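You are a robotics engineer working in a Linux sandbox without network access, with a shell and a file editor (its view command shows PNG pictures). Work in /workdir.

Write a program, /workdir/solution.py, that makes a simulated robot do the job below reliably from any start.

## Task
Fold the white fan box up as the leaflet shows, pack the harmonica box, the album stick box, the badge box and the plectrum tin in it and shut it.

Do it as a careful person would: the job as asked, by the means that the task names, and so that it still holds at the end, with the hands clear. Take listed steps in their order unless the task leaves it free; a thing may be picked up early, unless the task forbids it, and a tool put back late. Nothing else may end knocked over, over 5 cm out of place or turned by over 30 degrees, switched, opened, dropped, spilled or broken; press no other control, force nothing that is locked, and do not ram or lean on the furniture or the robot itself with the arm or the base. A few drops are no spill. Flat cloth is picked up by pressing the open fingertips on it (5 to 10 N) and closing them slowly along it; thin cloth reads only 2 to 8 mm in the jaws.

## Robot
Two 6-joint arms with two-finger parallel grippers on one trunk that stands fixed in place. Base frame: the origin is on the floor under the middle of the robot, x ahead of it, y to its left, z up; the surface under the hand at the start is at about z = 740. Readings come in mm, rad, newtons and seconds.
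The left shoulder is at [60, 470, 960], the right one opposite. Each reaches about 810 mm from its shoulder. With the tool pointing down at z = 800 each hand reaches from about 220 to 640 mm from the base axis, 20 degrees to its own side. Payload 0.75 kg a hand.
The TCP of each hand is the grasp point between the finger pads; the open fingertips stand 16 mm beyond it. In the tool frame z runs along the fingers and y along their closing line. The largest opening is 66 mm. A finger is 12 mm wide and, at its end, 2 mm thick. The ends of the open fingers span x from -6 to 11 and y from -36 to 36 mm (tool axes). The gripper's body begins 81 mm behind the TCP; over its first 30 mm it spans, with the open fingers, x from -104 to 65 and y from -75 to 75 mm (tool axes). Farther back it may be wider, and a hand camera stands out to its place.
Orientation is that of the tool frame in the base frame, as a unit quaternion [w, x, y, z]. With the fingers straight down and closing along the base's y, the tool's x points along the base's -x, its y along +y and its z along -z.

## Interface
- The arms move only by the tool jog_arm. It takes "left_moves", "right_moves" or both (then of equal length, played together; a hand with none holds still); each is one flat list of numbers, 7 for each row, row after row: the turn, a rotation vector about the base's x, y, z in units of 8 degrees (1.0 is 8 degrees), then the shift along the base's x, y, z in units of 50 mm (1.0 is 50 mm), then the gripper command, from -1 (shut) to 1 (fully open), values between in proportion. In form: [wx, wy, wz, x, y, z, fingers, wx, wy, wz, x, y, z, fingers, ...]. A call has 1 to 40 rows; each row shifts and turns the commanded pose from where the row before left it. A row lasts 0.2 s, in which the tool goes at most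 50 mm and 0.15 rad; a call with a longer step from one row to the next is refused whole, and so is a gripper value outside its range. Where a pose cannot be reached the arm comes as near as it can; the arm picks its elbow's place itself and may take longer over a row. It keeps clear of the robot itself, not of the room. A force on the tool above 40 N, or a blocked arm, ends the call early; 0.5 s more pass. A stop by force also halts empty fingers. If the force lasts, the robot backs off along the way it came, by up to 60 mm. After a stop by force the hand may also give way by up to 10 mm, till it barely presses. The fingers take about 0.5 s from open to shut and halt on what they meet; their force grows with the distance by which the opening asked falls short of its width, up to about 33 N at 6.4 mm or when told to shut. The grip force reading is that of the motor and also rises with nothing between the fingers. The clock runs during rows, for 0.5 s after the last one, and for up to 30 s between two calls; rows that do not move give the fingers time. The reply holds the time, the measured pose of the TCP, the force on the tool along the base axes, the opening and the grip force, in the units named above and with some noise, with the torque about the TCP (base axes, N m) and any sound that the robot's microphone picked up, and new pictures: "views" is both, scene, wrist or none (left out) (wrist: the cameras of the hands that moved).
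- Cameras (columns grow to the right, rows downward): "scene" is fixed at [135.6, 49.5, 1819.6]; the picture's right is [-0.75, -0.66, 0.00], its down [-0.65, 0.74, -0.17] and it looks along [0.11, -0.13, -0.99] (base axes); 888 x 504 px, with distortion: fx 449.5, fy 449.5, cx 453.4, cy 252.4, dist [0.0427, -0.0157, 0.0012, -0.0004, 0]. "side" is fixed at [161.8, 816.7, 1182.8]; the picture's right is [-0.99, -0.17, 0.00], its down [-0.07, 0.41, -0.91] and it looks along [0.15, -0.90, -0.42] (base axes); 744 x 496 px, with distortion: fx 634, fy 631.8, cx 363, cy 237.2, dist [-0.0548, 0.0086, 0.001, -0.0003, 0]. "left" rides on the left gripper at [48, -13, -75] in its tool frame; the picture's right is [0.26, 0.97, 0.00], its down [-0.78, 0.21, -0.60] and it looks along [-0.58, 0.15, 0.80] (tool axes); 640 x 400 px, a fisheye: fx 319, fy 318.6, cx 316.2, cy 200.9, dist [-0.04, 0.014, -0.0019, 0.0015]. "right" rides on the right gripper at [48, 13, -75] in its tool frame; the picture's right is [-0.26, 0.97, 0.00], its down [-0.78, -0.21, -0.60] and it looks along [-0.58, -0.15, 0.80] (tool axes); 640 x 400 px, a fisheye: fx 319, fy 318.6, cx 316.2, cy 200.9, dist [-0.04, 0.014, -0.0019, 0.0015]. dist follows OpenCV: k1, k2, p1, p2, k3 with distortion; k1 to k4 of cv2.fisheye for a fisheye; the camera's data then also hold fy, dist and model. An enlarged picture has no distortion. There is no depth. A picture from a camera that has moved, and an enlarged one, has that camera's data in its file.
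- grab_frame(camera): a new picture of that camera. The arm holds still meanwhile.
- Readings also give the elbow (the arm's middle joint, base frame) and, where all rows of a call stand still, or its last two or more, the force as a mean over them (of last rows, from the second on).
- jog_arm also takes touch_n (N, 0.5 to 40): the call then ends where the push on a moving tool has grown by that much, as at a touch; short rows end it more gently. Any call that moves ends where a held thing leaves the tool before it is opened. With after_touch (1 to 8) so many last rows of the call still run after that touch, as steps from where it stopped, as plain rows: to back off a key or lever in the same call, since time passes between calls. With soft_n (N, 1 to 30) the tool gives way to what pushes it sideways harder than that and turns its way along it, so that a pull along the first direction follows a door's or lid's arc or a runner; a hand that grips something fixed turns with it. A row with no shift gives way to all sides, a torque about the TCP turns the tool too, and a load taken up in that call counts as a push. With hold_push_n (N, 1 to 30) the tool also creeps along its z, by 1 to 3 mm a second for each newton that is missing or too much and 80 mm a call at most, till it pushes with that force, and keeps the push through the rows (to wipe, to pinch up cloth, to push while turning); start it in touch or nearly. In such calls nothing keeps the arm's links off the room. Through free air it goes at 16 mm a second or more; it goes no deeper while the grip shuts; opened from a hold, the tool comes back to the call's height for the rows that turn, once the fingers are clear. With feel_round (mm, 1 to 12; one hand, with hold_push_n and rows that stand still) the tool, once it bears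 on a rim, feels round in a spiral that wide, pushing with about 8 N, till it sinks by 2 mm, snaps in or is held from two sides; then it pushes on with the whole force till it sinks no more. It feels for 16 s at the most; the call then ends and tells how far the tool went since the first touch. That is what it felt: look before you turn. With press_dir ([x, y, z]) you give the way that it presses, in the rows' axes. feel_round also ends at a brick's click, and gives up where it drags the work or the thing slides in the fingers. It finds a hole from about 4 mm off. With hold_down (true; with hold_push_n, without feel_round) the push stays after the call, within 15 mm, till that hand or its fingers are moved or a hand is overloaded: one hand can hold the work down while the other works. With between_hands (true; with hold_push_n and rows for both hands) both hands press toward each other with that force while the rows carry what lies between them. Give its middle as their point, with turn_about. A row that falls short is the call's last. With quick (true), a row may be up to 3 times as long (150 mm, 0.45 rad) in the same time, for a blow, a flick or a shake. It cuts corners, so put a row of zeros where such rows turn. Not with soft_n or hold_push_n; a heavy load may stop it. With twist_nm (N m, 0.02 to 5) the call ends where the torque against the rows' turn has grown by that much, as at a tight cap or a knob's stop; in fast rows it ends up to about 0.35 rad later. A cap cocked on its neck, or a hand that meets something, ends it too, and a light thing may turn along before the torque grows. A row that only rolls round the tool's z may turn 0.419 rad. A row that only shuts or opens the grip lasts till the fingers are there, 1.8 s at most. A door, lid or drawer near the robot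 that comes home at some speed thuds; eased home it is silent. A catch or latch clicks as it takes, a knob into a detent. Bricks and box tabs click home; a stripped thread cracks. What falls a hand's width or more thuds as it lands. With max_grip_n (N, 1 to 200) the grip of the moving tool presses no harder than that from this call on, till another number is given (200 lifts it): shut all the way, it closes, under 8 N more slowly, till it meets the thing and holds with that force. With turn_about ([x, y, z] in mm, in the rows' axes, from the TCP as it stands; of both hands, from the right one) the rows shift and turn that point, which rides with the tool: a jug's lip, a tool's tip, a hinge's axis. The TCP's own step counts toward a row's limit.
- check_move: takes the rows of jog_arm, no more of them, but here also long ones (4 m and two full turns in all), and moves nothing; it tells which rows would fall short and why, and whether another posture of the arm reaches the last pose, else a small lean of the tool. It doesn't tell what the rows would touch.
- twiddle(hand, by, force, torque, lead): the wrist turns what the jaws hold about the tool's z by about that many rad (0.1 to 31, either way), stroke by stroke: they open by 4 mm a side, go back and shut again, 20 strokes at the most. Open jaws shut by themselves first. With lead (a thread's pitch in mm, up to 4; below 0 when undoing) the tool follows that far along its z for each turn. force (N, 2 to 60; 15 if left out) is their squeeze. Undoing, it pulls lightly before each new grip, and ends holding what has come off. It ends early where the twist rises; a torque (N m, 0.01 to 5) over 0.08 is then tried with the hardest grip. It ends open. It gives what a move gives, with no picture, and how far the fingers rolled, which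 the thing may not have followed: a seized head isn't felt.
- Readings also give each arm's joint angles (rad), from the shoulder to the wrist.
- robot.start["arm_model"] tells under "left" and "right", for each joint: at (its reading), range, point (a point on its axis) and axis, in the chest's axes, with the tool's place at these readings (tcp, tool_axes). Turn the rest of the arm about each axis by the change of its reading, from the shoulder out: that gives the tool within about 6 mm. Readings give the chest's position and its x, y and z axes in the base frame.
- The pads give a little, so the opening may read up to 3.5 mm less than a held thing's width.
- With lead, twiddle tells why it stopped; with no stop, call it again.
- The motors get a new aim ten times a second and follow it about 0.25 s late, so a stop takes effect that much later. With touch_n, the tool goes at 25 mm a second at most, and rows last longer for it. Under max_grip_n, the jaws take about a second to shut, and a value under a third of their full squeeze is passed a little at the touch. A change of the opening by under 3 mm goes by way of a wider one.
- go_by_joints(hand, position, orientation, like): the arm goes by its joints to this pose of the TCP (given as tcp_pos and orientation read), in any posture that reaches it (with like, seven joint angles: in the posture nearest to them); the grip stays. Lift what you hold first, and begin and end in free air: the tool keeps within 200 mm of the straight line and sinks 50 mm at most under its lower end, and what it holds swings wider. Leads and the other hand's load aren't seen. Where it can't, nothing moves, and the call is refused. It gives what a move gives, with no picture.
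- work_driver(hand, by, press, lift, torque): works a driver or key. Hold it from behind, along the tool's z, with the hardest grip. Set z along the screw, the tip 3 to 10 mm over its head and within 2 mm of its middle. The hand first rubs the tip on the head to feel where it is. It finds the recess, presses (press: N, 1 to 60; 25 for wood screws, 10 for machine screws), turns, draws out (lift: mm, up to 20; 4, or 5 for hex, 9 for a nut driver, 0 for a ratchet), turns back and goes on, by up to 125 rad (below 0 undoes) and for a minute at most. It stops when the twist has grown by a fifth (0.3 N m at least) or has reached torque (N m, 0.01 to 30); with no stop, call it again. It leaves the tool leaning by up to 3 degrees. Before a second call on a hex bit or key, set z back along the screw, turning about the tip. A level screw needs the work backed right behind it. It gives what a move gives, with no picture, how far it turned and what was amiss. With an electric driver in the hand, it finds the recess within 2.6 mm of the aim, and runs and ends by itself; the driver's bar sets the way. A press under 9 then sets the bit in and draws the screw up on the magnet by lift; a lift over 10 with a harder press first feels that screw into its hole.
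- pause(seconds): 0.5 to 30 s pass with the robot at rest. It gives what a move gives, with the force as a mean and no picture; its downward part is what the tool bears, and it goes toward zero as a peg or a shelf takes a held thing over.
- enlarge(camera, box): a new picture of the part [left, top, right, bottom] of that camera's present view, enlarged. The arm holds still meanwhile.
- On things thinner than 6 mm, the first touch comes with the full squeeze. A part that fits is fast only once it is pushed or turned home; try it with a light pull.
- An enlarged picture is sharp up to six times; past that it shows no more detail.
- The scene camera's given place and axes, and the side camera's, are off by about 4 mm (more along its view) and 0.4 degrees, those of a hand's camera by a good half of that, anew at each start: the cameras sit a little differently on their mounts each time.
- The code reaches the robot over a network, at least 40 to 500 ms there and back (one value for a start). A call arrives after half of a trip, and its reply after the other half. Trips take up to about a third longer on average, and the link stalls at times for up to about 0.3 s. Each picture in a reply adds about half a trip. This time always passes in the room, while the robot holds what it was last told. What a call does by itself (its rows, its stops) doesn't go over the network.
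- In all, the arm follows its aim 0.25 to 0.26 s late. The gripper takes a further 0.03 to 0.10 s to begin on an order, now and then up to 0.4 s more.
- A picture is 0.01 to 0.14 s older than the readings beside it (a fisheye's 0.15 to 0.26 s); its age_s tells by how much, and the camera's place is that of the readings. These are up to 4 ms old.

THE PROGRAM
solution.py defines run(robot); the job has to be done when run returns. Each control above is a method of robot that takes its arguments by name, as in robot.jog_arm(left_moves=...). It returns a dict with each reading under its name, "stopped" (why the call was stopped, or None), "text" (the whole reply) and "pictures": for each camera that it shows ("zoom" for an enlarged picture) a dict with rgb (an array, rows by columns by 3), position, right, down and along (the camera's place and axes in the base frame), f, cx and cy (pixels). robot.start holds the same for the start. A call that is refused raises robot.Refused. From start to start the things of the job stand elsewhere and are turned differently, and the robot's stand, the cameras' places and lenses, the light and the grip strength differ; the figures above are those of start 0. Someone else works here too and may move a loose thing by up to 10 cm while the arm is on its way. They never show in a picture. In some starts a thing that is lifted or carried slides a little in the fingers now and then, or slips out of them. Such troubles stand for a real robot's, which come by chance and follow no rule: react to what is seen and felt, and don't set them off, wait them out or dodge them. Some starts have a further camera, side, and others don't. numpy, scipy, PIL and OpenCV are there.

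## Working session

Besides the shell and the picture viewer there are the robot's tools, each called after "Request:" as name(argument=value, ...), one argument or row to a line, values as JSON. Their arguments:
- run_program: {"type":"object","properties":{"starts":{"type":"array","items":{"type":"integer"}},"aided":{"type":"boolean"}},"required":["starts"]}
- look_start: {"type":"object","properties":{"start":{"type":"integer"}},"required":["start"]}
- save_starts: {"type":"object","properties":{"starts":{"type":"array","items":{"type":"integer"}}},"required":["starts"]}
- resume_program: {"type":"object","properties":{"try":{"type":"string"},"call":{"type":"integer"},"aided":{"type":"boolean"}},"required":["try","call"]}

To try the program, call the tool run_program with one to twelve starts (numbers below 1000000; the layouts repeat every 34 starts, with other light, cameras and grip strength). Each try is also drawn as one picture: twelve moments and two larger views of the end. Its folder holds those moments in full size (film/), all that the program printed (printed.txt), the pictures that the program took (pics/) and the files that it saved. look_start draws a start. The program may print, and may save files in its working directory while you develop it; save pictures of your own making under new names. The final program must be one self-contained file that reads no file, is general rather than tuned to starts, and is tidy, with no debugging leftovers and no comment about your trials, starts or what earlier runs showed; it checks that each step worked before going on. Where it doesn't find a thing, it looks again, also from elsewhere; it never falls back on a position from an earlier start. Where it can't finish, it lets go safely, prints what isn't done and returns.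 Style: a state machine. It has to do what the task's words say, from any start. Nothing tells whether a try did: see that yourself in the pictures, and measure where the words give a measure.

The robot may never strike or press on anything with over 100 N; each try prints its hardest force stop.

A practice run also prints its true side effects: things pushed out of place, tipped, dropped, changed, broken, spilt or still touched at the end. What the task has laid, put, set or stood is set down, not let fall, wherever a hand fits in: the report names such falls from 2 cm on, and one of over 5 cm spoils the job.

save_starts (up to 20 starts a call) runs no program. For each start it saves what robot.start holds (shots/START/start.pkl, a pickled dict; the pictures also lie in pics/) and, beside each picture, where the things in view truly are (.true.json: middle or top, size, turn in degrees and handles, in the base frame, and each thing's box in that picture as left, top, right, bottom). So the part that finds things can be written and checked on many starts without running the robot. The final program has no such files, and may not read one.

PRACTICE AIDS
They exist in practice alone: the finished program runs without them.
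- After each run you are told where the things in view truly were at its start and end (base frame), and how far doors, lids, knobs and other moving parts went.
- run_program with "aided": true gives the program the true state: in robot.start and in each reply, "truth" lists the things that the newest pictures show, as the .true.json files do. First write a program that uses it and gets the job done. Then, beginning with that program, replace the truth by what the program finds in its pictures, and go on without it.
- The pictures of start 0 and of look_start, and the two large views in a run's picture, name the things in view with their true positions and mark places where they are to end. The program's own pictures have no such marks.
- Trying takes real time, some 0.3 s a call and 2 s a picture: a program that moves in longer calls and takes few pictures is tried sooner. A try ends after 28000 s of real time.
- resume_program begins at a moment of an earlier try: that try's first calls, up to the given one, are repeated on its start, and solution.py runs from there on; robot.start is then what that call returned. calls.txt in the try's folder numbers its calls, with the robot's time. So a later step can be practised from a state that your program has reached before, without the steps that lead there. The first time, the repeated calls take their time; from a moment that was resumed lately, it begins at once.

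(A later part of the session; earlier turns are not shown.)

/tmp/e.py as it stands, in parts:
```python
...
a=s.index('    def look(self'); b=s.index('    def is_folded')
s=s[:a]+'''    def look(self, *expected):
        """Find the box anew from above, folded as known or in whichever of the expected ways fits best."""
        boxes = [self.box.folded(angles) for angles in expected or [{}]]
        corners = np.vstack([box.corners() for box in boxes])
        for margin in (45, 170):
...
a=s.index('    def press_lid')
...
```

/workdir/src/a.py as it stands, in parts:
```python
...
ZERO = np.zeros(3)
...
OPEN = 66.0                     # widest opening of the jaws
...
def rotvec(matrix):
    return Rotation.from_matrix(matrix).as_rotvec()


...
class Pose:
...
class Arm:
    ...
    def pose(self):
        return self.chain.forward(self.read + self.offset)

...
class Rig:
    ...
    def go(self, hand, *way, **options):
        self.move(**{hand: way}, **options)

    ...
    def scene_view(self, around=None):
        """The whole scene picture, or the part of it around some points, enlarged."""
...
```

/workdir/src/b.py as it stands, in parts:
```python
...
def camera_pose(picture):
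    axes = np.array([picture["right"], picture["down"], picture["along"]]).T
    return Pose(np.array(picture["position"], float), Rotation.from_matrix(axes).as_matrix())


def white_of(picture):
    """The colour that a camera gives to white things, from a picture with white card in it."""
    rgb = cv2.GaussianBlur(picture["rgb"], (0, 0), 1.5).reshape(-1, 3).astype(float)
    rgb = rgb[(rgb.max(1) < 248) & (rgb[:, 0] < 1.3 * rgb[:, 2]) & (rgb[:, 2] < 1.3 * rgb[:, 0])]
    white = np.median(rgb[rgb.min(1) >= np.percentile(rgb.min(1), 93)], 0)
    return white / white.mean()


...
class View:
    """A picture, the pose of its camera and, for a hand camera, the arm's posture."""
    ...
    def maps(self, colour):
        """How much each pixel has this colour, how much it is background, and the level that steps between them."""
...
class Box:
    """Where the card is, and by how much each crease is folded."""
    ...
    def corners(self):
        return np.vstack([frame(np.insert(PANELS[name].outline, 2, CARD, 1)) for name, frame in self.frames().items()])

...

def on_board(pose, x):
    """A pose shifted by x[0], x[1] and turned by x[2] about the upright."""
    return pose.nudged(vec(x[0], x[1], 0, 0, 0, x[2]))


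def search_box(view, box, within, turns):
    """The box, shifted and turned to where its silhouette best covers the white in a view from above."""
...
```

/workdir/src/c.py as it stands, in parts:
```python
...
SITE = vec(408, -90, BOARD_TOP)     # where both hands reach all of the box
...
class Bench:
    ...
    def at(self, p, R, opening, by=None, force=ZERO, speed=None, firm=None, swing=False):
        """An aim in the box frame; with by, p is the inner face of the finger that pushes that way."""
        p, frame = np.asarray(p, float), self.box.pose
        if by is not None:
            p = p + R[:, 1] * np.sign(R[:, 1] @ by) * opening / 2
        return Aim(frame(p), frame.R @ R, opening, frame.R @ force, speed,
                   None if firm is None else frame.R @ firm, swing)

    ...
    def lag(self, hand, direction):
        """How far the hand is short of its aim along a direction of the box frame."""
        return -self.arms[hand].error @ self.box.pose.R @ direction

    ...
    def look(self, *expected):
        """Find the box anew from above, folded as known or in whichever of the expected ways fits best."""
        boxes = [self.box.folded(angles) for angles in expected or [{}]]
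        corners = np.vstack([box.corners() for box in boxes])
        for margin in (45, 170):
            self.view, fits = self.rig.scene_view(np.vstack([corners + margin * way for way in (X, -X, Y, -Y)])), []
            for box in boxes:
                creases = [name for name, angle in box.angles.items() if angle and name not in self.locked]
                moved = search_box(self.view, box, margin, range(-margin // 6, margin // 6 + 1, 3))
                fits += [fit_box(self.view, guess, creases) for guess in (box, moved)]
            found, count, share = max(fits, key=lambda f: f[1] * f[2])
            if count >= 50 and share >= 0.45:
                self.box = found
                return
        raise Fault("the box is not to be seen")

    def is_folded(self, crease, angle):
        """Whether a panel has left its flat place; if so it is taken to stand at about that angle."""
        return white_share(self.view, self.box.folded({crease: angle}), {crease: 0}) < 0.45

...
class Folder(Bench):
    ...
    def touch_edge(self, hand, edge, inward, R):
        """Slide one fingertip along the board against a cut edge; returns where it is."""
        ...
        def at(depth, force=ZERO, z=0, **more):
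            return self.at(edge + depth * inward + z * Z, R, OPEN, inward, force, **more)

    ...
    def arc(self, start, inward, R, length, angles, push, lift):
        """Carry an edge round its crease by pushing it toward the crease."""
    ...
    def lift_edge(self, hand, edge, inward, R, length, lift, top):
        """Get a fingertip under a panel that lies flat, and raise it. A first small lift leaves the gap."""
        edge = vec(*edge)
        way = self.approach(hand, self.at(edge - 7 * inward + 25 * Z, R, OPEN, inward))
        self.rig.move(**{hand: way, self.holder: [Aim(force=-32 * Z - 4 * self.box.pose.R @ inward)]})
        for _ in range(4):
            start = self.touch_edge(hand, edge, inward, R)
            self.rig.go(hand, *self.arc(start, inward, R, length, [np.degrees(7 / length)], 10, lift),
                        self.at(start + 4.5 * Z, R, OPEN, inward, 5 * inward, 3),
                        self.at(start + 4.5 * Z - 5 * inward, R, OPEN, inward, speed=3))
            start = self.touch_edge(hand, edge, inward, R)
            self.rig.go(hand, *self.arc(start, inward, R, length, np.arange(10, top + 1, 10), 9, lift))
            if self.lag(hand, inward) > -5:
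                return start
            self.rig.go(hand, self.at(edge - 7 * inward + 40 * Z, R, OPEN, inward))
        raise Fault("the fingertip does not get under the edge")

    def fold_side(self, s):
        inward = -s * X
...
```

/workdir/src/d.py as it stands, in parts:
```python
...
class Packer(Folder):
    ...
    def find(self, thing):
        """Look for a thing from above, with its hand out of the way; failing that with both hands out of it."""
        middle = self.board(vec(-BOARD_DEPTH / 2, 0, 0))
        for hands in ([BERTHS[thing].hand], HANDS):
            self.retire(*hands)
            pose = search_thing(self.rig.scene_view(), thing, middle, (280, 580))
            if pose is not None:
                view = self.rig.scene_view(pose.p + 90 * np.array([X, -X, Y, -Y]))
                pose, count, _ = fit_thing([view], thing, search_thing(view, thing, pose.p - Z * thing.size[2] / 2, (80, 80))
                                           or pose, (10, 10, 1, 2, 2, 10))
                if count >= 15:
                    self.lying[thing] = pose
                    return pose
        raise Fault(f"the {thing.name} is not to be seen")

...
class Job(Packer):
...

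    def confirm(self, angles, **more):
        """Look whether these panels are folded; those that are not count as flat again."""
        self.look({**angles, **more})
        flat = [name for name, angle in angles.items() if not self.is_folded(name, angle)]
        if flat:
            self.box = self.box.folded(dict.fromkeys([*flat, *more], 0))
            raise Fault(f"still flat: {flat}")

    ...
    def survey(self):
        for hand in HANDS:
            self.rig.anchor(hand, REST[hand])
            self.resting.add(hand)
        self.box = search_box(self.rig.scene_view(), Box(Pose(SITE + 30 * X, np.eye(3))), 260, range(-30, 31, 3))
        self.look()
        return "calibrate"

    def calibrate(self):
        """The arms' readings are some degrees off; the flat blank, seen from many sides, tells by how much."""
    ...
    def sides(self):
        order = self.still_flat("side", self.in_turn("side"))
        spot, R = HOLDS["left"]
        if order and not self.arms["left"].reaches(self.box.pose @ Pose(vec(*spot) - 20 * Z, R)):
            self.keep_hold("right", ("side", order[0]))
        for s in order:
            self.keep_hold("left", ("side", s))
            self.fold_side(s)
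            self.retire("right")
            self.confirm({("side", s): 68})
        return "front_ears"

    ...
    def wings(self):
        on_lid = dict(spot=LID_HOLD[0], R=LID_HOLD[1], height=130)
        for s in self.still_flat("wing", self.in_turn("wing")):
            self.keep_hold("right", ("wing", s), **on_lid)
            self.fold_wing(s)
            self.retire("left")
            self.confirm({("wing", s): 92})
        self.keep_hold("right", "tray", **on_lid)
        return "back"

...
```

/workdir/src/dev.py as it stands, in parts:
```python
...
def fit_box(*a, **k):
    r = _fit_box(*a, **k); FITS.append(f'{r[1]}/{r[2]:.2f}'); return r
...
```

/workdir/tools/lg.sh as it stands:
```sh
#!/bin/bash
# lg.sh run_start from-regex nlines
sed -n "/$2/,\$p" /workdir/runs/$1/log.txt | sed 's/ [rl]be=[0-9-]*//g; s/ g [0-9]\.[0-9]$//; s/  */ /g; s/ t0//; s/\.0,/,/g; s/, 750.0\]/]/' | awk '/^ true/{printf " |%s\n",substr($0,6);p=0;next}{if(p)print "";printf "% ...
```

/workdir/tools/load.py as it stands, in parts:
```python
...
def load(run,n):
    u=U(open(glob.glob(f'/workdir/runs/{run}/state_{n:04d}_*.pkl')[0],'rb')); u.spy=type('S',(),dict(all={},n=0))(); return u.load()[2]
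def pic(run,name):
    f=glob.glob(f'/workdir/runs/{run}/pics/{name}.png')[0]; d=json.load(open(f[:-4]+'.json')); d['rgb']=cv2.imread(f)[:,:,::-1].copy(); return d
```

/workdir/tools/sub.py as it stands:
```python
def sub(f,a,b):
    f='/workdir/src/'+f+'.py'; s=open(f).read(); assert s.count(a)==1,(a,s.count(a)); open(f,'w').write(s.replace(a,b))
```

```bash
cd /workdir && ls runs/061_start23 runs/061_start23/pics | head -40; cat tools/load.py; cat tools/sheet.py
```

```text
runs/061_start23:
calls.txt
film
film.png
log.txt
look0005.jpg
look0014.jpg
look0023.jpg
look0032.jpg
pics
printed.txt
solution.py
state_0000_survey.pkl
state_0009_survey.pkl
state_0018_survey.pkl
state_0027_survey.pkl

runs/061_start23/pics:
000_left.json
000_left.png
000_right.json
000_right.png
000_scene.json
000_scene.png
000_side.json
000_side.png
003_scene.json
003_scene.png
004_zoom.json
004_zoom.png
005_zoom.json
005_zoom.png
013_scene.json
013_scene.png
014_zoom.json
014_zoom.png
015_zoom.json
015_zoom.png
023_scene.json
023_scene.png
"""offline: load(run, n) -> job ; view(run, job, n, cam)"""
import sys,glob,json,os,numpy as np,cv2
os.makedirs('/tmp/off',exist_ok=True); os.chdir('/tmp/off')
src=''.join(open(f'/workdir/src/{f}.py').read() for f in 'abcd')+'\nSPLIT={};TRACE=();SHOTS={};DRAW=False;UNTIL=None;MAXF=9;RESUME=None;STATES=[]\n'+open('/workdir/src/dev.py').read()
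exec(src)
def load(run,n):
    u=U(open(glob.glob(f'/workdir/runs/{run}/state_{n:04d}_*.pkl')[0],'rb')); u.spy=type('S',(),dict(all={},n=0))(); return u.load()[2]
def pic(run,name):
    f=glob.glob(f'/workdir/runs/{run}/pics/{name}.png')[0]; d=json.load(open(f[:-4]+'.json')); d['rgb']=cv2.imread(f)[:,:,::-1].copy(); return d
import sys,cv2,numpy as np
def sheet(files,out,cols=2,w=888,label=True):
    ims=[]
    for f in files:
        im=cv2.imread(f); 
        im=cv2.resize(im,(w,int(im.shape[0]*w/im.shape[1])),interpolation=cv2.INTER_AREA if w<im.shape[1] else cv2.INTER_CUBIC)
        if label: cv2.putText(im,f.split('/')[-1][:-4],(5,18),0,0.6,(0,255,255),2)
        ims.append(im)
    h=max(i.shape[0] for i in ims)
    ims=[np.vstack([i,np.zeros((h-i.shape[0],w,3),np.uint8)]) for i in ims]
    while len(ims)%cols: ims.append(np.zeros((h,w,3),np.uint8))
    cv2.imwrite(out,np.vstack([np.hstack(ims[i:i+cols]) for i in range(0,len(ims),cols)]))
if __name__=='__main__':
    sheet(sys.argv[4:],sys.argv[1],int(sys.argv[2]),int(sys.argv[3]))
```

```bash
cd /workdir && python3 - <<'EOF'
import cv2,numpy as np
exec(open('tools/load.py').read())
p=pic('061_start23','003_scene'); w=white_of(pic('061_start23','000_scene')); print(w, white_of(p), white_of(pic('061_start0' if 0 else '061_start12','000_scene')))
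z=pic('061_start23','004_zoom'); v=View(z,camera_pose(z),w); a,b,l=v.maps('white')
im=np.vstack([np.hstack([z['rgb'][:,:,::-1],np.dstack([a,b,0*a]).clip(0,1)*255])]).astype(np.uint8); cv2.imwrite('/tmp/a.png',cv2.resize(im,None,fx=1400/im.shape[1],fy=1400/im.shape[1])); print(z['rgb'].shape)
h,wd=z['rgb'].shape[:2]; print(z['rgb'][h//2,wd//2], z['rgb'][h-30,wd//2])
EOF
```

```text
[1. 1. 1.] [1. 1. 1.] [1. 1. 1.]
(505, 888, 3)
[198 194 192] [113  88  61]
```

View /tmp/a.png

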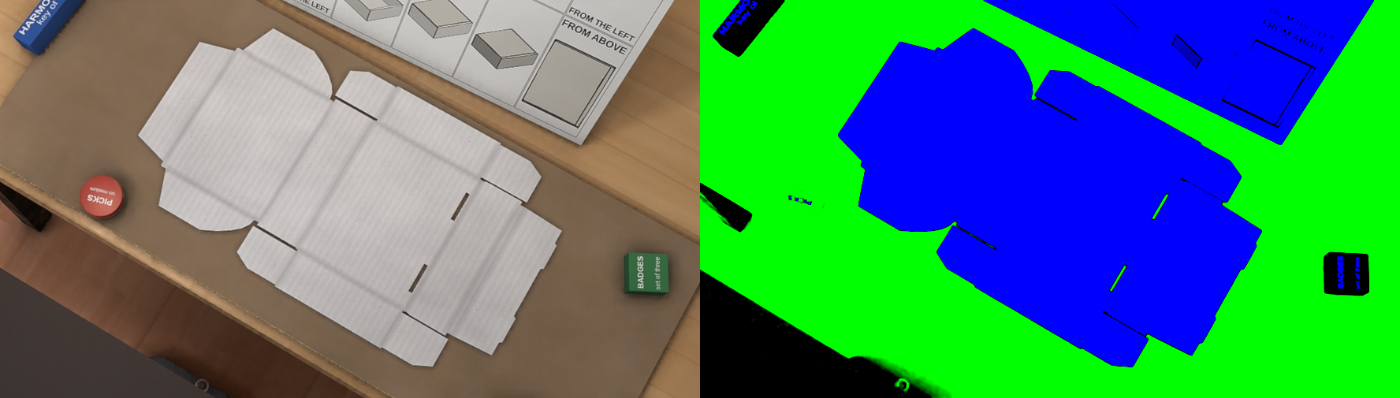

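```bash
cd /workdir && python3 - <<'EOF'
exec(open('tools/load.py').read())
run='061_start23'; j=load(run,9); w=white_of(pic(run,'000_scene'))
z=pic(run,'004_zoom'); v=View(z,camera_pose(z),w)
b,c,s=fit_box(v,j.box); print(b.pose.p,c,s)
b2,s=calibrate(j.rig,b,v,[]); print(b2.pose.p,s,j.rig.scene_fix(camera_pose(z).p)-camera_pose(z).p,np.degrees(rotvec(j.rig.scene_fix.R)))
v=View(z,j.rig.scene_fix@camera_pose(z),w); print(fit_box(v,b2)[1:])
EOF
tools/lg.sh 061_start29 '=== wings' 48 200
```

```text
[ 472.6 -175.7  749. ] 165 0.4376657824933687
[ 460.5 -174.9  749.1] 0.8575342465753425 [ 1.6  0.4 -8.2] [ 0.2  0.6 -0. ]
(313, 0.855191256830601)
=== wings [175] 374s
[176] 376s retire:856 l [-77.2 107.4 131.3] err [ 0.8 -2.6 1.3] F [-1. -0.2 -2.1] w 44.4
[178] 379s retire:856 r [ -1.7 -63.8 129.5] err [-1.8 3.2 -0.5] F [-0.4 -0.6 -1.5] w 39.7
[180] look [393. -77.] 0.5 be+=93 be-=94 307/0.75 307/0.75 cpu 0.2 | [387, -75, 751.0] 1.0 llw=1 lfe=90 ls=89 wt=84 fw=90 iw=95 rfe=90
[181] 386s hold:885 r [ 1.2 139.1 14.7] err [ 1.2 -0.9 -0.9] F [-2. -2.1 1.8] w 49.6
[182] 388s hold:886 r [ 0.8 139.2 7.2] err [ 0.8 -0.8 0.7] F [ 4.6 5.1 25.2] w 49.8
[183] look [392.9 -76.9] 0.5 be+=93 be-=96 249/0.79 249/0.79 cpu 0.2 | [387, -75] 1.0 llw=1 rs=89 ls=89
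[184] 392s lift_edge:956 l [-103. 202. 33.8] err [-0.4 1.1 -0.3] F [-0.4 -0.6 1.6] w 66.0
[184] 392s lift_edge:956 r [ 0.5 138.7 7.2] err [ 0.3 -1.3 0.7] F [ 6.7 4.5 31.6] w 49.8
[185] 394s touch_edge:938 l [-102.9 194.7 15.3] err [ 0.7 -0.9 -0.1] F [-0.4 1.2 1.5] w 66.0
[186] 396s touch_edge:939 l [-95.2 197.5 10.8] err [0.4 1.9 0.4] F [-9.6 1. -0.6] w 66.0
[187] 398s lift_edge:959 l [-100.9 197.5 15.7] err [-0.6 0.2 0.4] F [ 1.6 -1.8 -0.8] w 66.0
[188] 398s touch_edge:938 l [-104.3 197.1 16. ] err [-0.7 1.4 0.5] F [ 1. -1.8 -1.9] w 66.0
[189] 400s touch_edge:939 l [-95.7 196.3 11. ] err [-0. 0.6 0.6] F [-12.1 1.4 -0.4] w 66.0
[190] 402s lift_edge:963 l [-67.2 202. 41.9] err [18.6 6.1 3.3] F [ 0. -0.1 -1.6] w 66.0
[191] 404s lift_edge:966 l [-103.4 200.6 48.7] err [-0.9 -0.3 -0.4] F [ 1.3 -2. -1.9] w 66.0
[192] 405s touch_edge:938 l [-103.3 194.3 16.2] err [ 0.3 -1.4 0.7] F [-0.4 1.1 1.1] w 66.0
[193] 407s touch_edge:939 l [-94.5 196.7 11. ] err [1.1 1.1 0.6] F [-9.6 0.4 0.1] w 66.0
[194] 408s lift_edge:959 l [-101. 196.8 14.6] err [-1.4 0.5 -1. ] F [ 1.4 -2.5 -1.5] w 66.0
[195] 410s touch_edge:938 l [-104.6 196.7 14.7] err [-1. 1.1 -0.8] F [ 2. -1.2 -2. ] w 66.0
[196] 412s touch_edge:939 l [-93.8 197.9 11.1] err [1.8 2.3 0.6] F [-8.5 0.5 -0.4] w 66.0
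[197] 413s lift_edge:963 l [-77.4 197.7 40.5] err [6.5 0.2 1.9] F [-5.5 -0.1 -1.4] w 66.0
[198] 414s lift_edge:966 l [-103.8 201. 48.7] err [-1.3 0.1 -0.4] F [ 0.5 -1.4 -1.5] w 66.0
[199] 416s touch_edge:938 l [-104.2 195.3 16.1] err [-0.6 -0.4 0.7] F [-0.7 1.2 1.6] w 66.0
[200] 418s touch_edge:939 l [-85.1 200.7 11.6] err [10.5 5.1 1.2] F [-4.2 0.9 0.9] w 66.0
[201] 419s lift_edge:959 l [-89.9 199.4 15.4] err [ 0.3 -0.2 -0.7] F [ 2.5 -1.9 -2.3] w 66.0
[202] 420s touch_edge:938 l [-103.9 195.3 14.5] err [-0.3 -0.4 -1. ] F [ 2.8 -2.7 -1.9] w 66.0
[203] 422s touch_edge:939 l [-85.6 200.9 11.8] err [10.1 5.3 1.3] F [-4.3 1.1 -0.4] w 66.0
[204] 424s lift_edge:963 l [-65.9 203.4 38.5] err [ 9.8 3.6 -0.6] F [-3.7 -1.3 -5.8] w 66.0
[205] 425s lift_edge:966 l [-102.5 201.8 49. ] err [ 0. 0.9 -0.1] F [ 0.7 -1.2 -1.3] w 66.0
[206] 426s touch_edge:938 l [-102.9 195.8 16.9] err [0.7 0.1 1.5] F [-0.1 1.8 1.1] w 66.0
[207] 428s touch_edge:939 l [-81.8 201.9 12.2] err [13.8 6.3 1.7] F [-2.6 2.2 0.3] w 66.0
[208] 430s lift_edge:959 l [-86.3 200.8 15.2] err [ 0.6 -0. -1.2] F [ 1.4 -1.5 -0.9] w 66.0
[209] 431s touch_edge:938 l [-104.4 195.5 14.2] err [-0.8 -0.1 -1.2] F [ 1. -1.8 -1.1] w 66.0
[210] 433s touch_edge:939 l [-81.6 201.5 12.6] err [14. 5.8 2.1] F [-2.1 2.2 -0.5] w 66.0
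[211] 435s lift_edge:963 l [-63.3 203.9 37.7] err [ 8.4 3.4 -1.9] F [-4.7 -1.9 -5.8] w 66.0
[212] 436s lift_edge:966 l [-102.3 200.9 48.9] err [ 0.3 0. -0.2] F [ 1.9 -2.3 -1.8] w 66.0
FAULT the fingertip does not get under the edge
[213] 438s recover:1459 l [-107.6 208.3 71.8] err [ 0.6 0.4 -0.4] F [ 1.2 -1.9 -0.6] w 66.0
[214] 440s retire:856 l [-107.9 208.1 170.1] err [0.3 0.3 0.1] F [-0.5 0.4 -1.6] w 66.0
[216] 445s recover:1459 r [ -3.8 121.8 24.1] err [-0.8 -0.2 -2.2] F [ 2.8 3.8 -2. ] w 63.8
[217] 447s retire:856 r [ -2.6 120.7 168.4] err [ 0.4 -1.2 -1.6] F [ 0.4 0.6 -1.6] w 63.8
=== wings [218] 449s
[219] look [388.5 -80.4] 0.4 be+=93 be-=94 280/0.68 280/0.68 cpu 0.3 | [382, -78, 751.0] 0.0 llw=37 lfe=90 ls=89 wt=84 fw=90 iw=95 rfe=90
[220] 455s hold:885 r [ 0.7 137.5 14.9] err [ 0.7 -2.5 -0.6] F [-2. -3. 1.4] w 50.4
[221] 457s hold:886 r [ 1.6 139. 7.2] err [ 1.6 -1. 0.7] F [ 4.2 4.6 25.2] w 50.4
[222] look [388.2 -79.9] 0.3 be+=93 be-=95 223/0.70 223/0.70 cpu 0.3 | [382, -78] 0.0 llw=37 rs=89 ls=89
[223] 460s bring:903 r [ 7.3 139.4 7. ] err [-2.9 1.2 0.5] F [ 2.9 2.2 29.3] w 50.9
```

```bash
cd /workdir && cat > /tmp/e.py <<'EOF'
exec(open('tools/sub.py').read())
sub('c','''        for _ in range(4):
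            start = self.touch_edge(hand, edge, inward, R)
            self.rig.go(hand, *self.arc(start, inward, R, length, [np.degrees(7 / length)], 10, lift),
                        self.at(start + 4.5 * Z, R, OPEN, inward, 5 * inward, 3),
                        self.at(start + 4.5 * Z - 5 * inward, R, OPEN, inward, speed=3))
            start = self.touch_edge(hand, edge, inward, R)
            self.rig.go(hand, *self.arc(start, inward, R, length, np.arange(10, top + 1, 10), 9, lift))
            if self.lag(hand, inward) > -5:
                return start
''','''        for _ in range(4):
            start = self.touch_edge(hand, edge, inward, R)
            if (start - edge) @ inward < 8:
                self.rig.go(hand, *self.arc(start, inward, R, length, [np.degrees(7 / length)], 10, lift),
                            self.at(start + 4.5 * Z, R, OPEN, inward, 5 * inward, 3),
                            self.at(start + 4.5 * Z - 5 * inward, R, OPEN, inward, speed=3))
                start = self.touch_edge(hand, edge, inward, R)
            beneath = (start - edge) @ inward >= 8
            start -= beneath * ((start - edge) @ inward) * inward
            self.rig.go(hand, *self.arc(start, inward, R, length, np.arange(10, top + 1, 10), 5 if beneath else 9, lift))
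            if beneath or self.lag(hand, inward) > -5:
                return start
''')
sub('d','''        self.box = search_box(self.rig.scene_view(), Box(Pose(SITE + 30 * X, np.eye(3))), 260, range(-30, 31, 3))
        self.look()
''','''        self.rig.scene_fix = Pose(ZERO, np.eye(3))
        blank = search_box(self.rig.scene_view(), Box(Pose(SITE + 30 * X, np.eye(3))), 260, range(-30, 31, 3))
        self.box, _ = calibrate(self.rig, blank, self.rig.scene_view(with_margin(blank.corners(), 45)), [])
        self.look()
''')
sub('c','np.vstack([corners + margin * way for way in (X, -X, Y, -Y)])','with_margin(corners, margin)')
sub('d','pose.p + 90 * np.array([X, -X, Y, -Y])','with_margin(pose.p, 90)')
sub('b','''def on_board(pose, x):''','''def with_margin(points, margin):
    return np.vstack([points + margin * way for way in (X, -X, Y, -Y)])


def on_board(pose, x):''')
sub('d','''    def confirm(self, angles, **more):
        """Look whether these panels are folded; those that are not count as flat again."""
        self.look({**angles, **more})
        flat = [name for name, angle in angles.items() if not self.is_folded(name, angle)]
''','''    def confirm(self, angles, least=0, **more):
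        """Look whether these panels are folded; those that are not count as flat again."""
        self.look(*[{**{name: angle - less for name, angle in angles.items()}, **more} for less in ((0, 25) if least else (0,))])
        flat = [name for name, angle in angles.items() if not self.is_folded(name, angle) or self.box.angles[name] < least]
''')
sub('d','self.confirm({("side", s): 68})','self.confirm({("side", s): 68}, least=50)')
sub('d','self.confirm({("wing", s): 92})','self.confirm({("wing", s): 92}, least=76)')
EOF
python3 /tmp/e.py
for f in runs/06[1]_start*/log.txt runs/058*/log.txt; do awk '/touch_edge:9(39|3[0-9])/{t=$0} /lift_edge:(963|959)/ && /lift_edge:963/{print FILENAME, $3,$4, substr($0,index($0,"err"),50)}' $f; done | sed 's/runs.//; s/.log.txt lift_edge:963//; s/  */ /g' | cut -c1-70 | paste - - | head -40; grep -h -A2 'white share' runs/061_start*/log.txt | grep -E 'white share' | sed 's/.*share//' | sort | tr '\n' ' ' | cut -c1-1500
```

```text
061_start1 r err [-2.4 0.2 -2.8] F [-9.4 -0.5 -0.5] w 65.9 g 0	061_start1 r err [-3. -0.7 -0.9] F [10.4 2.5 1.3] w 65.9 g 0
061_start1 r err [ 0. -2.7 -0.6] F [ 0.1 -8.6 -0.9] w 65.7 g 0	061_start1 l err [-1.5 1.4 -0.4] F [12.4 -1.9 0.9] w 66.0 g 0
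061_start1 l err [2.6 0.4 1.9] F [-7.5 0.3 -0.9] w 66.0 g 0.4	061_start12 r err [-0.2 0.6 -0.1] F [-8.5 -1.3 1. ] w 66.0 g 3
061_start12 r err [-1. -0.8 0.2] F [12.5 1.6 0.9] w 66.1 g 4	061_start12 r err [ 0.5 -3. -3.2] F [-1.1 -9.8 -1.1] w 65.9 g 0
061_start12 l err [ 0. 0.8 -0.4] F [12.2 -2.3 1.4] w 66.0 g 0	061_start12 l err [-2.5 0.2 -4.9] F [-11.3 1.5 -1. ] w 66.0 
061_start19 r err [-0.4 -0.3 -1.6] F [-8.6 -0.2 -0.1] w 65.8 g 0	061_start19 r err [-1.1 -0.7 -0.1] F [12.6 2.6 0.9] w 65.8 g 0
061_start19 r err [ 0.1 -4. -3. ] F [ -0.5 -10.1 -0.7] w 65.9 	061_start19 l err [-0.6 0.9 -0.7] F [12.9 -2.1 1.3] w 66.1 g 0
061_start19 l err [1.5 0.6 0.6] F [-8.9 0.6 -0.3] w 66.1 g 0.2	061_start27 r err [1. 0.2 1.4] F [-8.2 -0.2 -0.7] w 65.8 g 0.1
061_start27 r err [-1.1 -4.1 -3.5] F [12.8 1.9 -1. ] w 65.8 g 0	061_start27 r err [ 0.1 -3.2 -2.8] F [-2. -9.1 -1.1] w 66.1 g 0
061_start27 l err [-1.7 0. -3.3] F [-11.3 1.7 -0.3] w 66.0 	061_start27 l err [-2.1 1.6 0.2] F [12.7 -2.2 1.2] w 66.0 g 0
061_start29 r err [-0.8 -0.5 -0.1] F [12.8 1.8 0.3] w 66.3 g 0	061_start29 r err [ 0.4 -0.2 -0.2] F [-9.5 0.3 0.1] w 66.3 g 0
061_start29 r err [-0.2 -3.2 -2.1] F [-0.6 -9.4 -1.5] w 66.1 g 0	061_start29 l err [18.6 6.1 3.3] F [ 0. -0.1 -1.6] w 66.0 g 0
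061_start29 l err [6.5 0.2 1.9] F [-5.5 -0.1 -1.4] w 66.0 g 0.2	061_start29 l err [ 9.8 3.6 -0.6] F [-3.7 -1.3 -5.8] w 66.0 g 0
061_start29 l err [ 8.4 3.4 -1.9] F [-4.7 -1.9 -5.8] w 66.0 g 0	061_start29 l err [ 8.2 3.6 -1.8] F [-4.1 -1.7 -5.8] w 66.0 g 0
061_start29 l err [ 7.8 3.6 -1.9] F [-4.2 -1.9 -6. ] w 66.0 g 0	061_start29 l err [ 7.5 3.7 -2.4] F [-3.9 -2. -5.2] w 66.0 g 0
061_start29 l err [ 6.6 3. -2.7] F [-4.8 -2.1 -6.4] w 66.0 g 0	061_start29 l err [ 7.5 3.1 -1.6] F [-3.5 -1.9 -5.2] w 66.0 g 0
061_start29 l err [ 7.6 3.7 -1.5] F [-4.6 -0.7 -6.1] w 66.0 g 0	061_start29 l err [ 7.2 4.1 -1.9] F [-4.6 -2.1 -6.6] w 66.0 g 0
061_start29 l err [ 6.4 3.5 -2.8] F [-5.5 -2.5 -6.2] w 66.0 g 0	061_start29 l err [ 8.9 4.4 -2.5] F [-4. -1. -3.5] w 66.0 g 0
061_start29 l err [ 8.4 3.6 -1.8] F [-3.5 -1.1 -4.3] w 66.0 g 0	061_start29 l err [ 8. 3. -2.1] F [-4.5 -1.9 -5.4] w 66.0 g 0
061_start29 l err [ 7.9 3.6 -3.1] F [-4.8 0. -5.8] w 66.0 g 0	061_start31 r err [-1. 0.7 -0.7] F [-10.2 -0.3 1.3] w 66.2 
061_start31 r err [-1. -0.6 -0.9] F [12.8 2.5 0.9] w 66.2 g 0	061_start31 r err [-0.2 -2.9 -2.3] F [-0.1 -9.8 -1. ] w 65.8 g 3
061_start31 l err [-1.4 1. 1.2] F [12.3 -1.6 0.9] w 65.3 g 3	061_start31 l err [ 0.8 1. -0.3] F [-9.1 0.1 0.4] w 65.5 g 3
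061_start5 r err [-0.8 -0.3 0.3] F [11.5 1.5 1.4] w 66.0 g 0	061_start5 r err [-0.9 0.3 -1.2] F [-9.2 -0.5 0.9] w 66.0 g 0
061_start5 r err [-0.3 -3.4 -3.6] F [ 0. -9.7 -1. ] w 65.9 g 0	061_start5 l err [ 0.2 -1. -0. ] F [-9.5 3.3 1.2] w 66.0 g 1
061_start5 l err [-1.9 0.7 1.2] F [11.7 -2.7 1.6] w 66.0 g 0	
 {'front': 0} 0.0  {'front': 0} 0.0  {'front': 0} 0.0  {'front': 0} 0.0  {'front': 0} 0.0  {'front': 0} 0.0  {'front': 0} 0.02  {('back ear', -1): 0} 0.0  {('back ear', -1): 0} 0.0  {('back ear', -1): 0} 0.0  {('back ear', -1): 0} 0.0  {('back ear', -1): 0} 0.0  {('back ear', -1): 0} 0.0  {('back ear', -1): 0} 0.0  {('back ear', 1): 0} 0.0  {('back ear', 1): 0} 0.0  {('back ear', 1): 0} 0.0  {('back ear', 1): 0} 0.0  {('back ear', 1): 0} 0.0  {('back ear', 1): 0} 0.0  {('back ear', 1): 0} 0.0  {('front ear', -1): 0} 0.0  {('front ear', -1): 0} 0.0  {('front ear', -1): 0} 0.0  {('front ear', -1): 0} 0.0  {('front ear', -1): 0} 0.0  {('front ear', -1): 0} 0.0  {('front ear', -1): 0} 0.0  {('front ear', 1): 0} 0.0  {('front ear', 1): 0} 0.0  {('front ear', 1): 0} 0.0  {('front ear', 1): 0} 0.0  {('front ear', 1): 0} 0.0  {('front ear', 1): 0} 0.0  {('front ear', 1): 0} 0.0  {('side', -1): 0} 0.0  {('side', -1): 0} 0.0  {('side', -1): 0} 0.0  {('side', -1): 0} 0.0  {('side', -1): 0} 0.0  {('side', -1): 0} 0.0  {('side', -1): 0} 0.0  {('side', 1): 0} 0.0  {('side', 1): 0} 0.0  {('side', 1): 0} 0.0  {('side', 1): 0} 0.0  {('side', 1): 0} 0.0  {('side', 1): 0} 0.0  {('side', 1): 0} 0.02  {('wing', -1): 0} 0.0  {('wing', -1): 0} 0.0  {('wing', -1): 0} 0.0  {('wing', -1): 0} 0.0  {('wing', -1): 0} 0.0  {('wing', -1): 0} 0.0  {('wing', 1): 0} 0.0  {('wing', 1): 0} 0.0  {('wing', 1): 0} 0.0  {('wing', 1): 0} 0.0  {('wing', 1): 0} 0.02  {('wing', 1): 0} 0.05 
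```

```bash
cd /workdir && tools/lg.sh 061_start1 '=== pack \[281' 200 220 | grep -vE 'retire|recover' | head -60
```

```text
=== pack [281] 550s
[282] look [401.5 -95.2] -0.1 be+=89 be-=84 w+=85 w-=88 back=15 flap=43 274/0.78 274/0.78 cpu 0.4 | [406, -91] 0.0 llw=87 lfe=90 ls=89 lf=46 wt=83 fw=90 iw=96 rfe=90
 find album stick box [ 428. -368.3 758.3] yaw 25 tilt [0.5 0.1] | true [437, -366, 758.0] -154.0 0
[285] 555s pick:1294 r [ 2.9 -227. 112.2] err [-0.5 -3.6 0.8] F [0.9 0. 1.5] w 66.1
[287] 557s pick:1296 r [ 28.7 -273.8 85.2] err [ 1.8 -0.7 -1.1] F [-1.7 -0.9 -0.3] w 66.1
 sight album stick box [ 427.6 -368.1 759.9] yaw 26 tilt [0. 0.1] | true [437, -366, 758.0] -154.0 0
[289] 559s pick:1307 r [ 25.5 -272.9 35.5] err [-1. -0.1 -0.4] F [0.9 0. 0.3] w 51.9
[290] 560s pick:1308 r [ 26.2 -271.7 7.6] err [-0.4 1.2 -0.3] F [ 1.2 -0.7 1.3] w 51.9
[291] 562s pick:1311 r [ 26.3 -271.5 7. ] err [-0.3 1.4 -0.9] F [ 0.4 -0.1 4.5] w 28.3 g 24.7
[292] 563s pick:1317 r [ 26.2 -271. 23. ] err [-0.4 1.9 0.1] F [ 0.2 -0.7 -2. ] w 28.3 g 24.1
[293] 568s put:1348 r [ -7.9 -12.7 64.6] err [-3.5 3.9 -1.4] F [ 0.5 0.7 -0.3] w 28.3 g 24.8
 load [-1.4 -0.3 4.5] [0. 1.4 0. ]
[295] 570s put:1351 r [ -6.1 -15.8 26.7] err [-2. 2.3 0.2] F [0.7 0.8 1.1] w 28.3 g 25.0
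[296] 571s put:1352 r [ -7.9 -20.2 9.9] err [-3.9 -2.2 -1.2] F [-3. -2.4 2. ] w 28.3 g 24.4
[297] 574s let_go:1363 r [ -4.9 -17.7 83.9] err [-0.9 0.3 -1. ] F [-0.8 -0.6 -2.3] w 36.8
 sight album stick box [ 396.6 -112.6 758. ] yaw 90 tilt [-0.1 0. ] | true [402, -112, 761.0] -90.0 0
[301] look [401.5 -95.2] -0.1 be+=89 be-=85 w+=85 w-=88 back=15 flap=43 274/0.78 274/0.78 cpu 0.5 | [406, -91] 0.0 llw=87 lfe=90 ls=89 lf=46 wt=83 fw=90 iw=96 rfe=90
 find badge box [ 466.9 -471.3 758.2] yaw 6 tilt [-0.4 0.7] | true [477, -469, 758.0] 97.0 0
[304] 583s pick:1294 r [ 60.6 -324.2 110.4] err [ 0.8 -2.8 -0.1] F [0.5 0. 0.7] w 65.6
[306] 585s pick:1296 r [ 65.9 -376.5 85. ] err [-0.1 -0.4 -1.2] F [-0.9 0.1 0.2] w 65.6
 sight badge box [ 467.4 -471.7 757.7] yaw 7 tilt [-0. 0.1] | true [477, -469, 758.0] 97.0 0
[308] 587s pick:1307 r [ 65.7 -374.9 34.1] err [-0.8 1.5 0.4] F [0.9 0.2 1.7] w 65.6
[309] 588s pick:1308 r [ 66.2 -375.1 5.6] err [-0.3 1.3 -0.1] F [0. 0.5 0.8] w 65.6
[310] 590s pick:1311 r [ 65.8 -375.7 5.1] err [-0.7 0.7 -0.6] F [0. 0.2 4.3] w 42.7 g 23.3
[311] 591s pick:1317 r [ 65.9 -375.8 20.7] err [-0.6 0.5 0. ] F [-0.5 0.2 -2. ] w 42.7 g 23.6
[312] 596s put:1348 r [-55. -7. 65.7] err [-3.5 2.2 -0.6] F [-0.7 0.2 0.6] w 42.7 g 23.5
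 load [ 0.3 -1.3 0.2] [0.2 0.3 0. ]
[314] 598s put:1351 r [-49.6 -13.5 22.3] err [ 1.8 -3.1 -0.3] F [0.2 1.2 1.4] w 42.7 g 23.4
[315] 599s put:1352 r [-51.1 -12.3 6.6] err [ 0.2 -1.9 -0.4] F [-1.7 -0.8 3.3] w 42.7 g 23.6
[316] 603s let_go:1363 r [-50.9 -11.4 82.6] err [ 0.4 -1. 0.9] F [-0.3 -0.4 -2.1] w 51.6
 sight badge box [ 350.7 -108.8 760. ] yaw 0 tilt [-0. 0.1] | true [355, -107, 761.0] 90.0 0
[320] look [401.3 -96.7] 0.1 be+=89 be-=84 w+=85 w-=88 back=15 flap=43 273/0.78 273/0.78 cpu 0.4 | [406, -92] 1.0 llw=87 lfe=90 ls=89 lf=46 wt=83 fw=90 iw=96 rfe=90
 find plectrum tin [316.8 286.7 758.6] yaw 90 tilt [-1.6 -2.9] | true [318, 289, 758.0] -37.0 0
[323] 612s pick:1294 l [-80.1 439.6 116.6] err [-0.6 1.1 -1.1] F [0.1 0.2 1.2] w 66.0
[325] 614s pick:1296 l [-87.9 382.7 91. ] err [ 0.8 -1.7 1.4] F [-2.7 1.6 0.2] w 66.0
 sight plectrum tin None | true [318, 289, 758.0] -37.0 0
 sight plectrum tin None | true [318, 289, 758.0] -37.0 0
 find plectrum tin [316.7 286.6 758.6] yaw 90 tilt [-1.7 -3.1] | true [318, 289, 758.0] -37.0 0
[331] 624s pick:1294 l [-78.7 439.4 116.7] err [ 0.7 1. -1.1] F [ 0.6 -0.8 0.4] w 66.0
[333] 626s pick:1296 l [-88.2 381.9 91.4] err [ 0.6 -2.4 1.7] F [-2.5 1.3 1.4] w 66.0
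 sight plectrum tin None | true [318, 289, 758.0] -37.0 0
 sight plectrum tin None | true [318, 289, 758.0] -37.0 0
 find plectrum tin [316.7 286.6 758.6] yaw 90 tilt [-1.7 -3.1] | true [318, 289, 758.0] -37.0 0
[339] 636s pick:1294 l [-79.1 438.9 119.1] err [0.1 0.6 1.3] F [ 0. -0.8 1. ] w 66.0
[341] 637s pick:1296 l [-88.5 384.1 88.8] err [ 0.2 -0.2 -0.8] F [-1.3 1.3 1. ] w 66.0
 sight plectrum tin None | true [318, 289, 758.0] -37.0 0
 sight plectrum tin None | true [318, 289, 758.0] -37.0 0
 find plectrum tin [316.7 286.6 758.6] yaw 90 tilt [-1.7 -3.1] | true [318, 289, 758.0] -37.0 0
FAULT the plectrum tin does not stay where it was seen
=== pack [350] 646s
[351] look [401.3 -96.7] 0.1 be+=89 be-=84 w+=85 w-=88 back=15 flap=43 275/0.79 276/0.79 cpu 0.4 | [406, -92] 1.0 llw=87 lfe=90 ls=89 lf=46 wt=83 fw=90 iw=96 rfe=90
 find plectrum tin [316.8 286.7 758.6] yaw 91 tilt [-1.5 -2.9] | true [318, 289, 758.0] -37.0 0
[354] 652s pick:1294 l [-81.4 439.7 117.9] err [-1.7 1.2 0.3] F [-0.5 -0.9 0.7] w 66.0
[356] 653s pick:1296 l [-88.1 383.4 90.4] err [ 0.7 -0.8 0.7] F [-1.4 0.6 0.8] w 66.0
 sight plectrum tin None | true [318, 289, 758.0] -37.0 0
 sight plectrum tin None | true [318, 289, 758.0] -37.0 0
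 find plectrum tin [316.7 286.6 758.6] yaw 90 tilt [-1.6 -3. ] | true [318, 289, 758.0] -37.0 0
[362] 663s pick:1294 l [-80.1 439.4 118. ] err [-0.8 1.1 0.3] F [1.1 0. 1.4] w 66.0
[364] 665s pick:1296 l [-88.5 383.1 89.3] err [ 0.4 -1.1 -0.3] F [-1.7 2.1 0.4] w 66.0
 sight plectrum tin None | true [318, 289, 758.0] -37.0 0
```

```bash
cd /workdir && ls runs/061_start1/pics | grep -E 'left.png' | tail -5; python3 - <<'EOF'
exec(open('tools/load.py').read())
run='061_start1'; j=load(run,350)
fs=sorted(glob.glob(f'/workdir/runs/{run}/pics/*_left.png'))[-2:]
ims=[]
for f in fs:
    z=pic(run,os.path.basename(f)[:-4]); v=View(z,camera_pose(z),j.rig.white['left']); a,b,l=v.maps('red')
    ims.append(np.hstack([z['rgb'][:,:,::-1],np.dstack([a,b,0*a]).clip(0,1)*255]))
print(j.rig.white['left'].tolist())
cv2.imwrite('/tmp/a.png',np.vstack(ims).astype(np.uint8))
EOF
```

```text
459_left.png
465_left.png
467_left.png
473_left.png
475_left.png
[1.0208333333333333, 1.0083333333333333, 0.9708333333333333]
```

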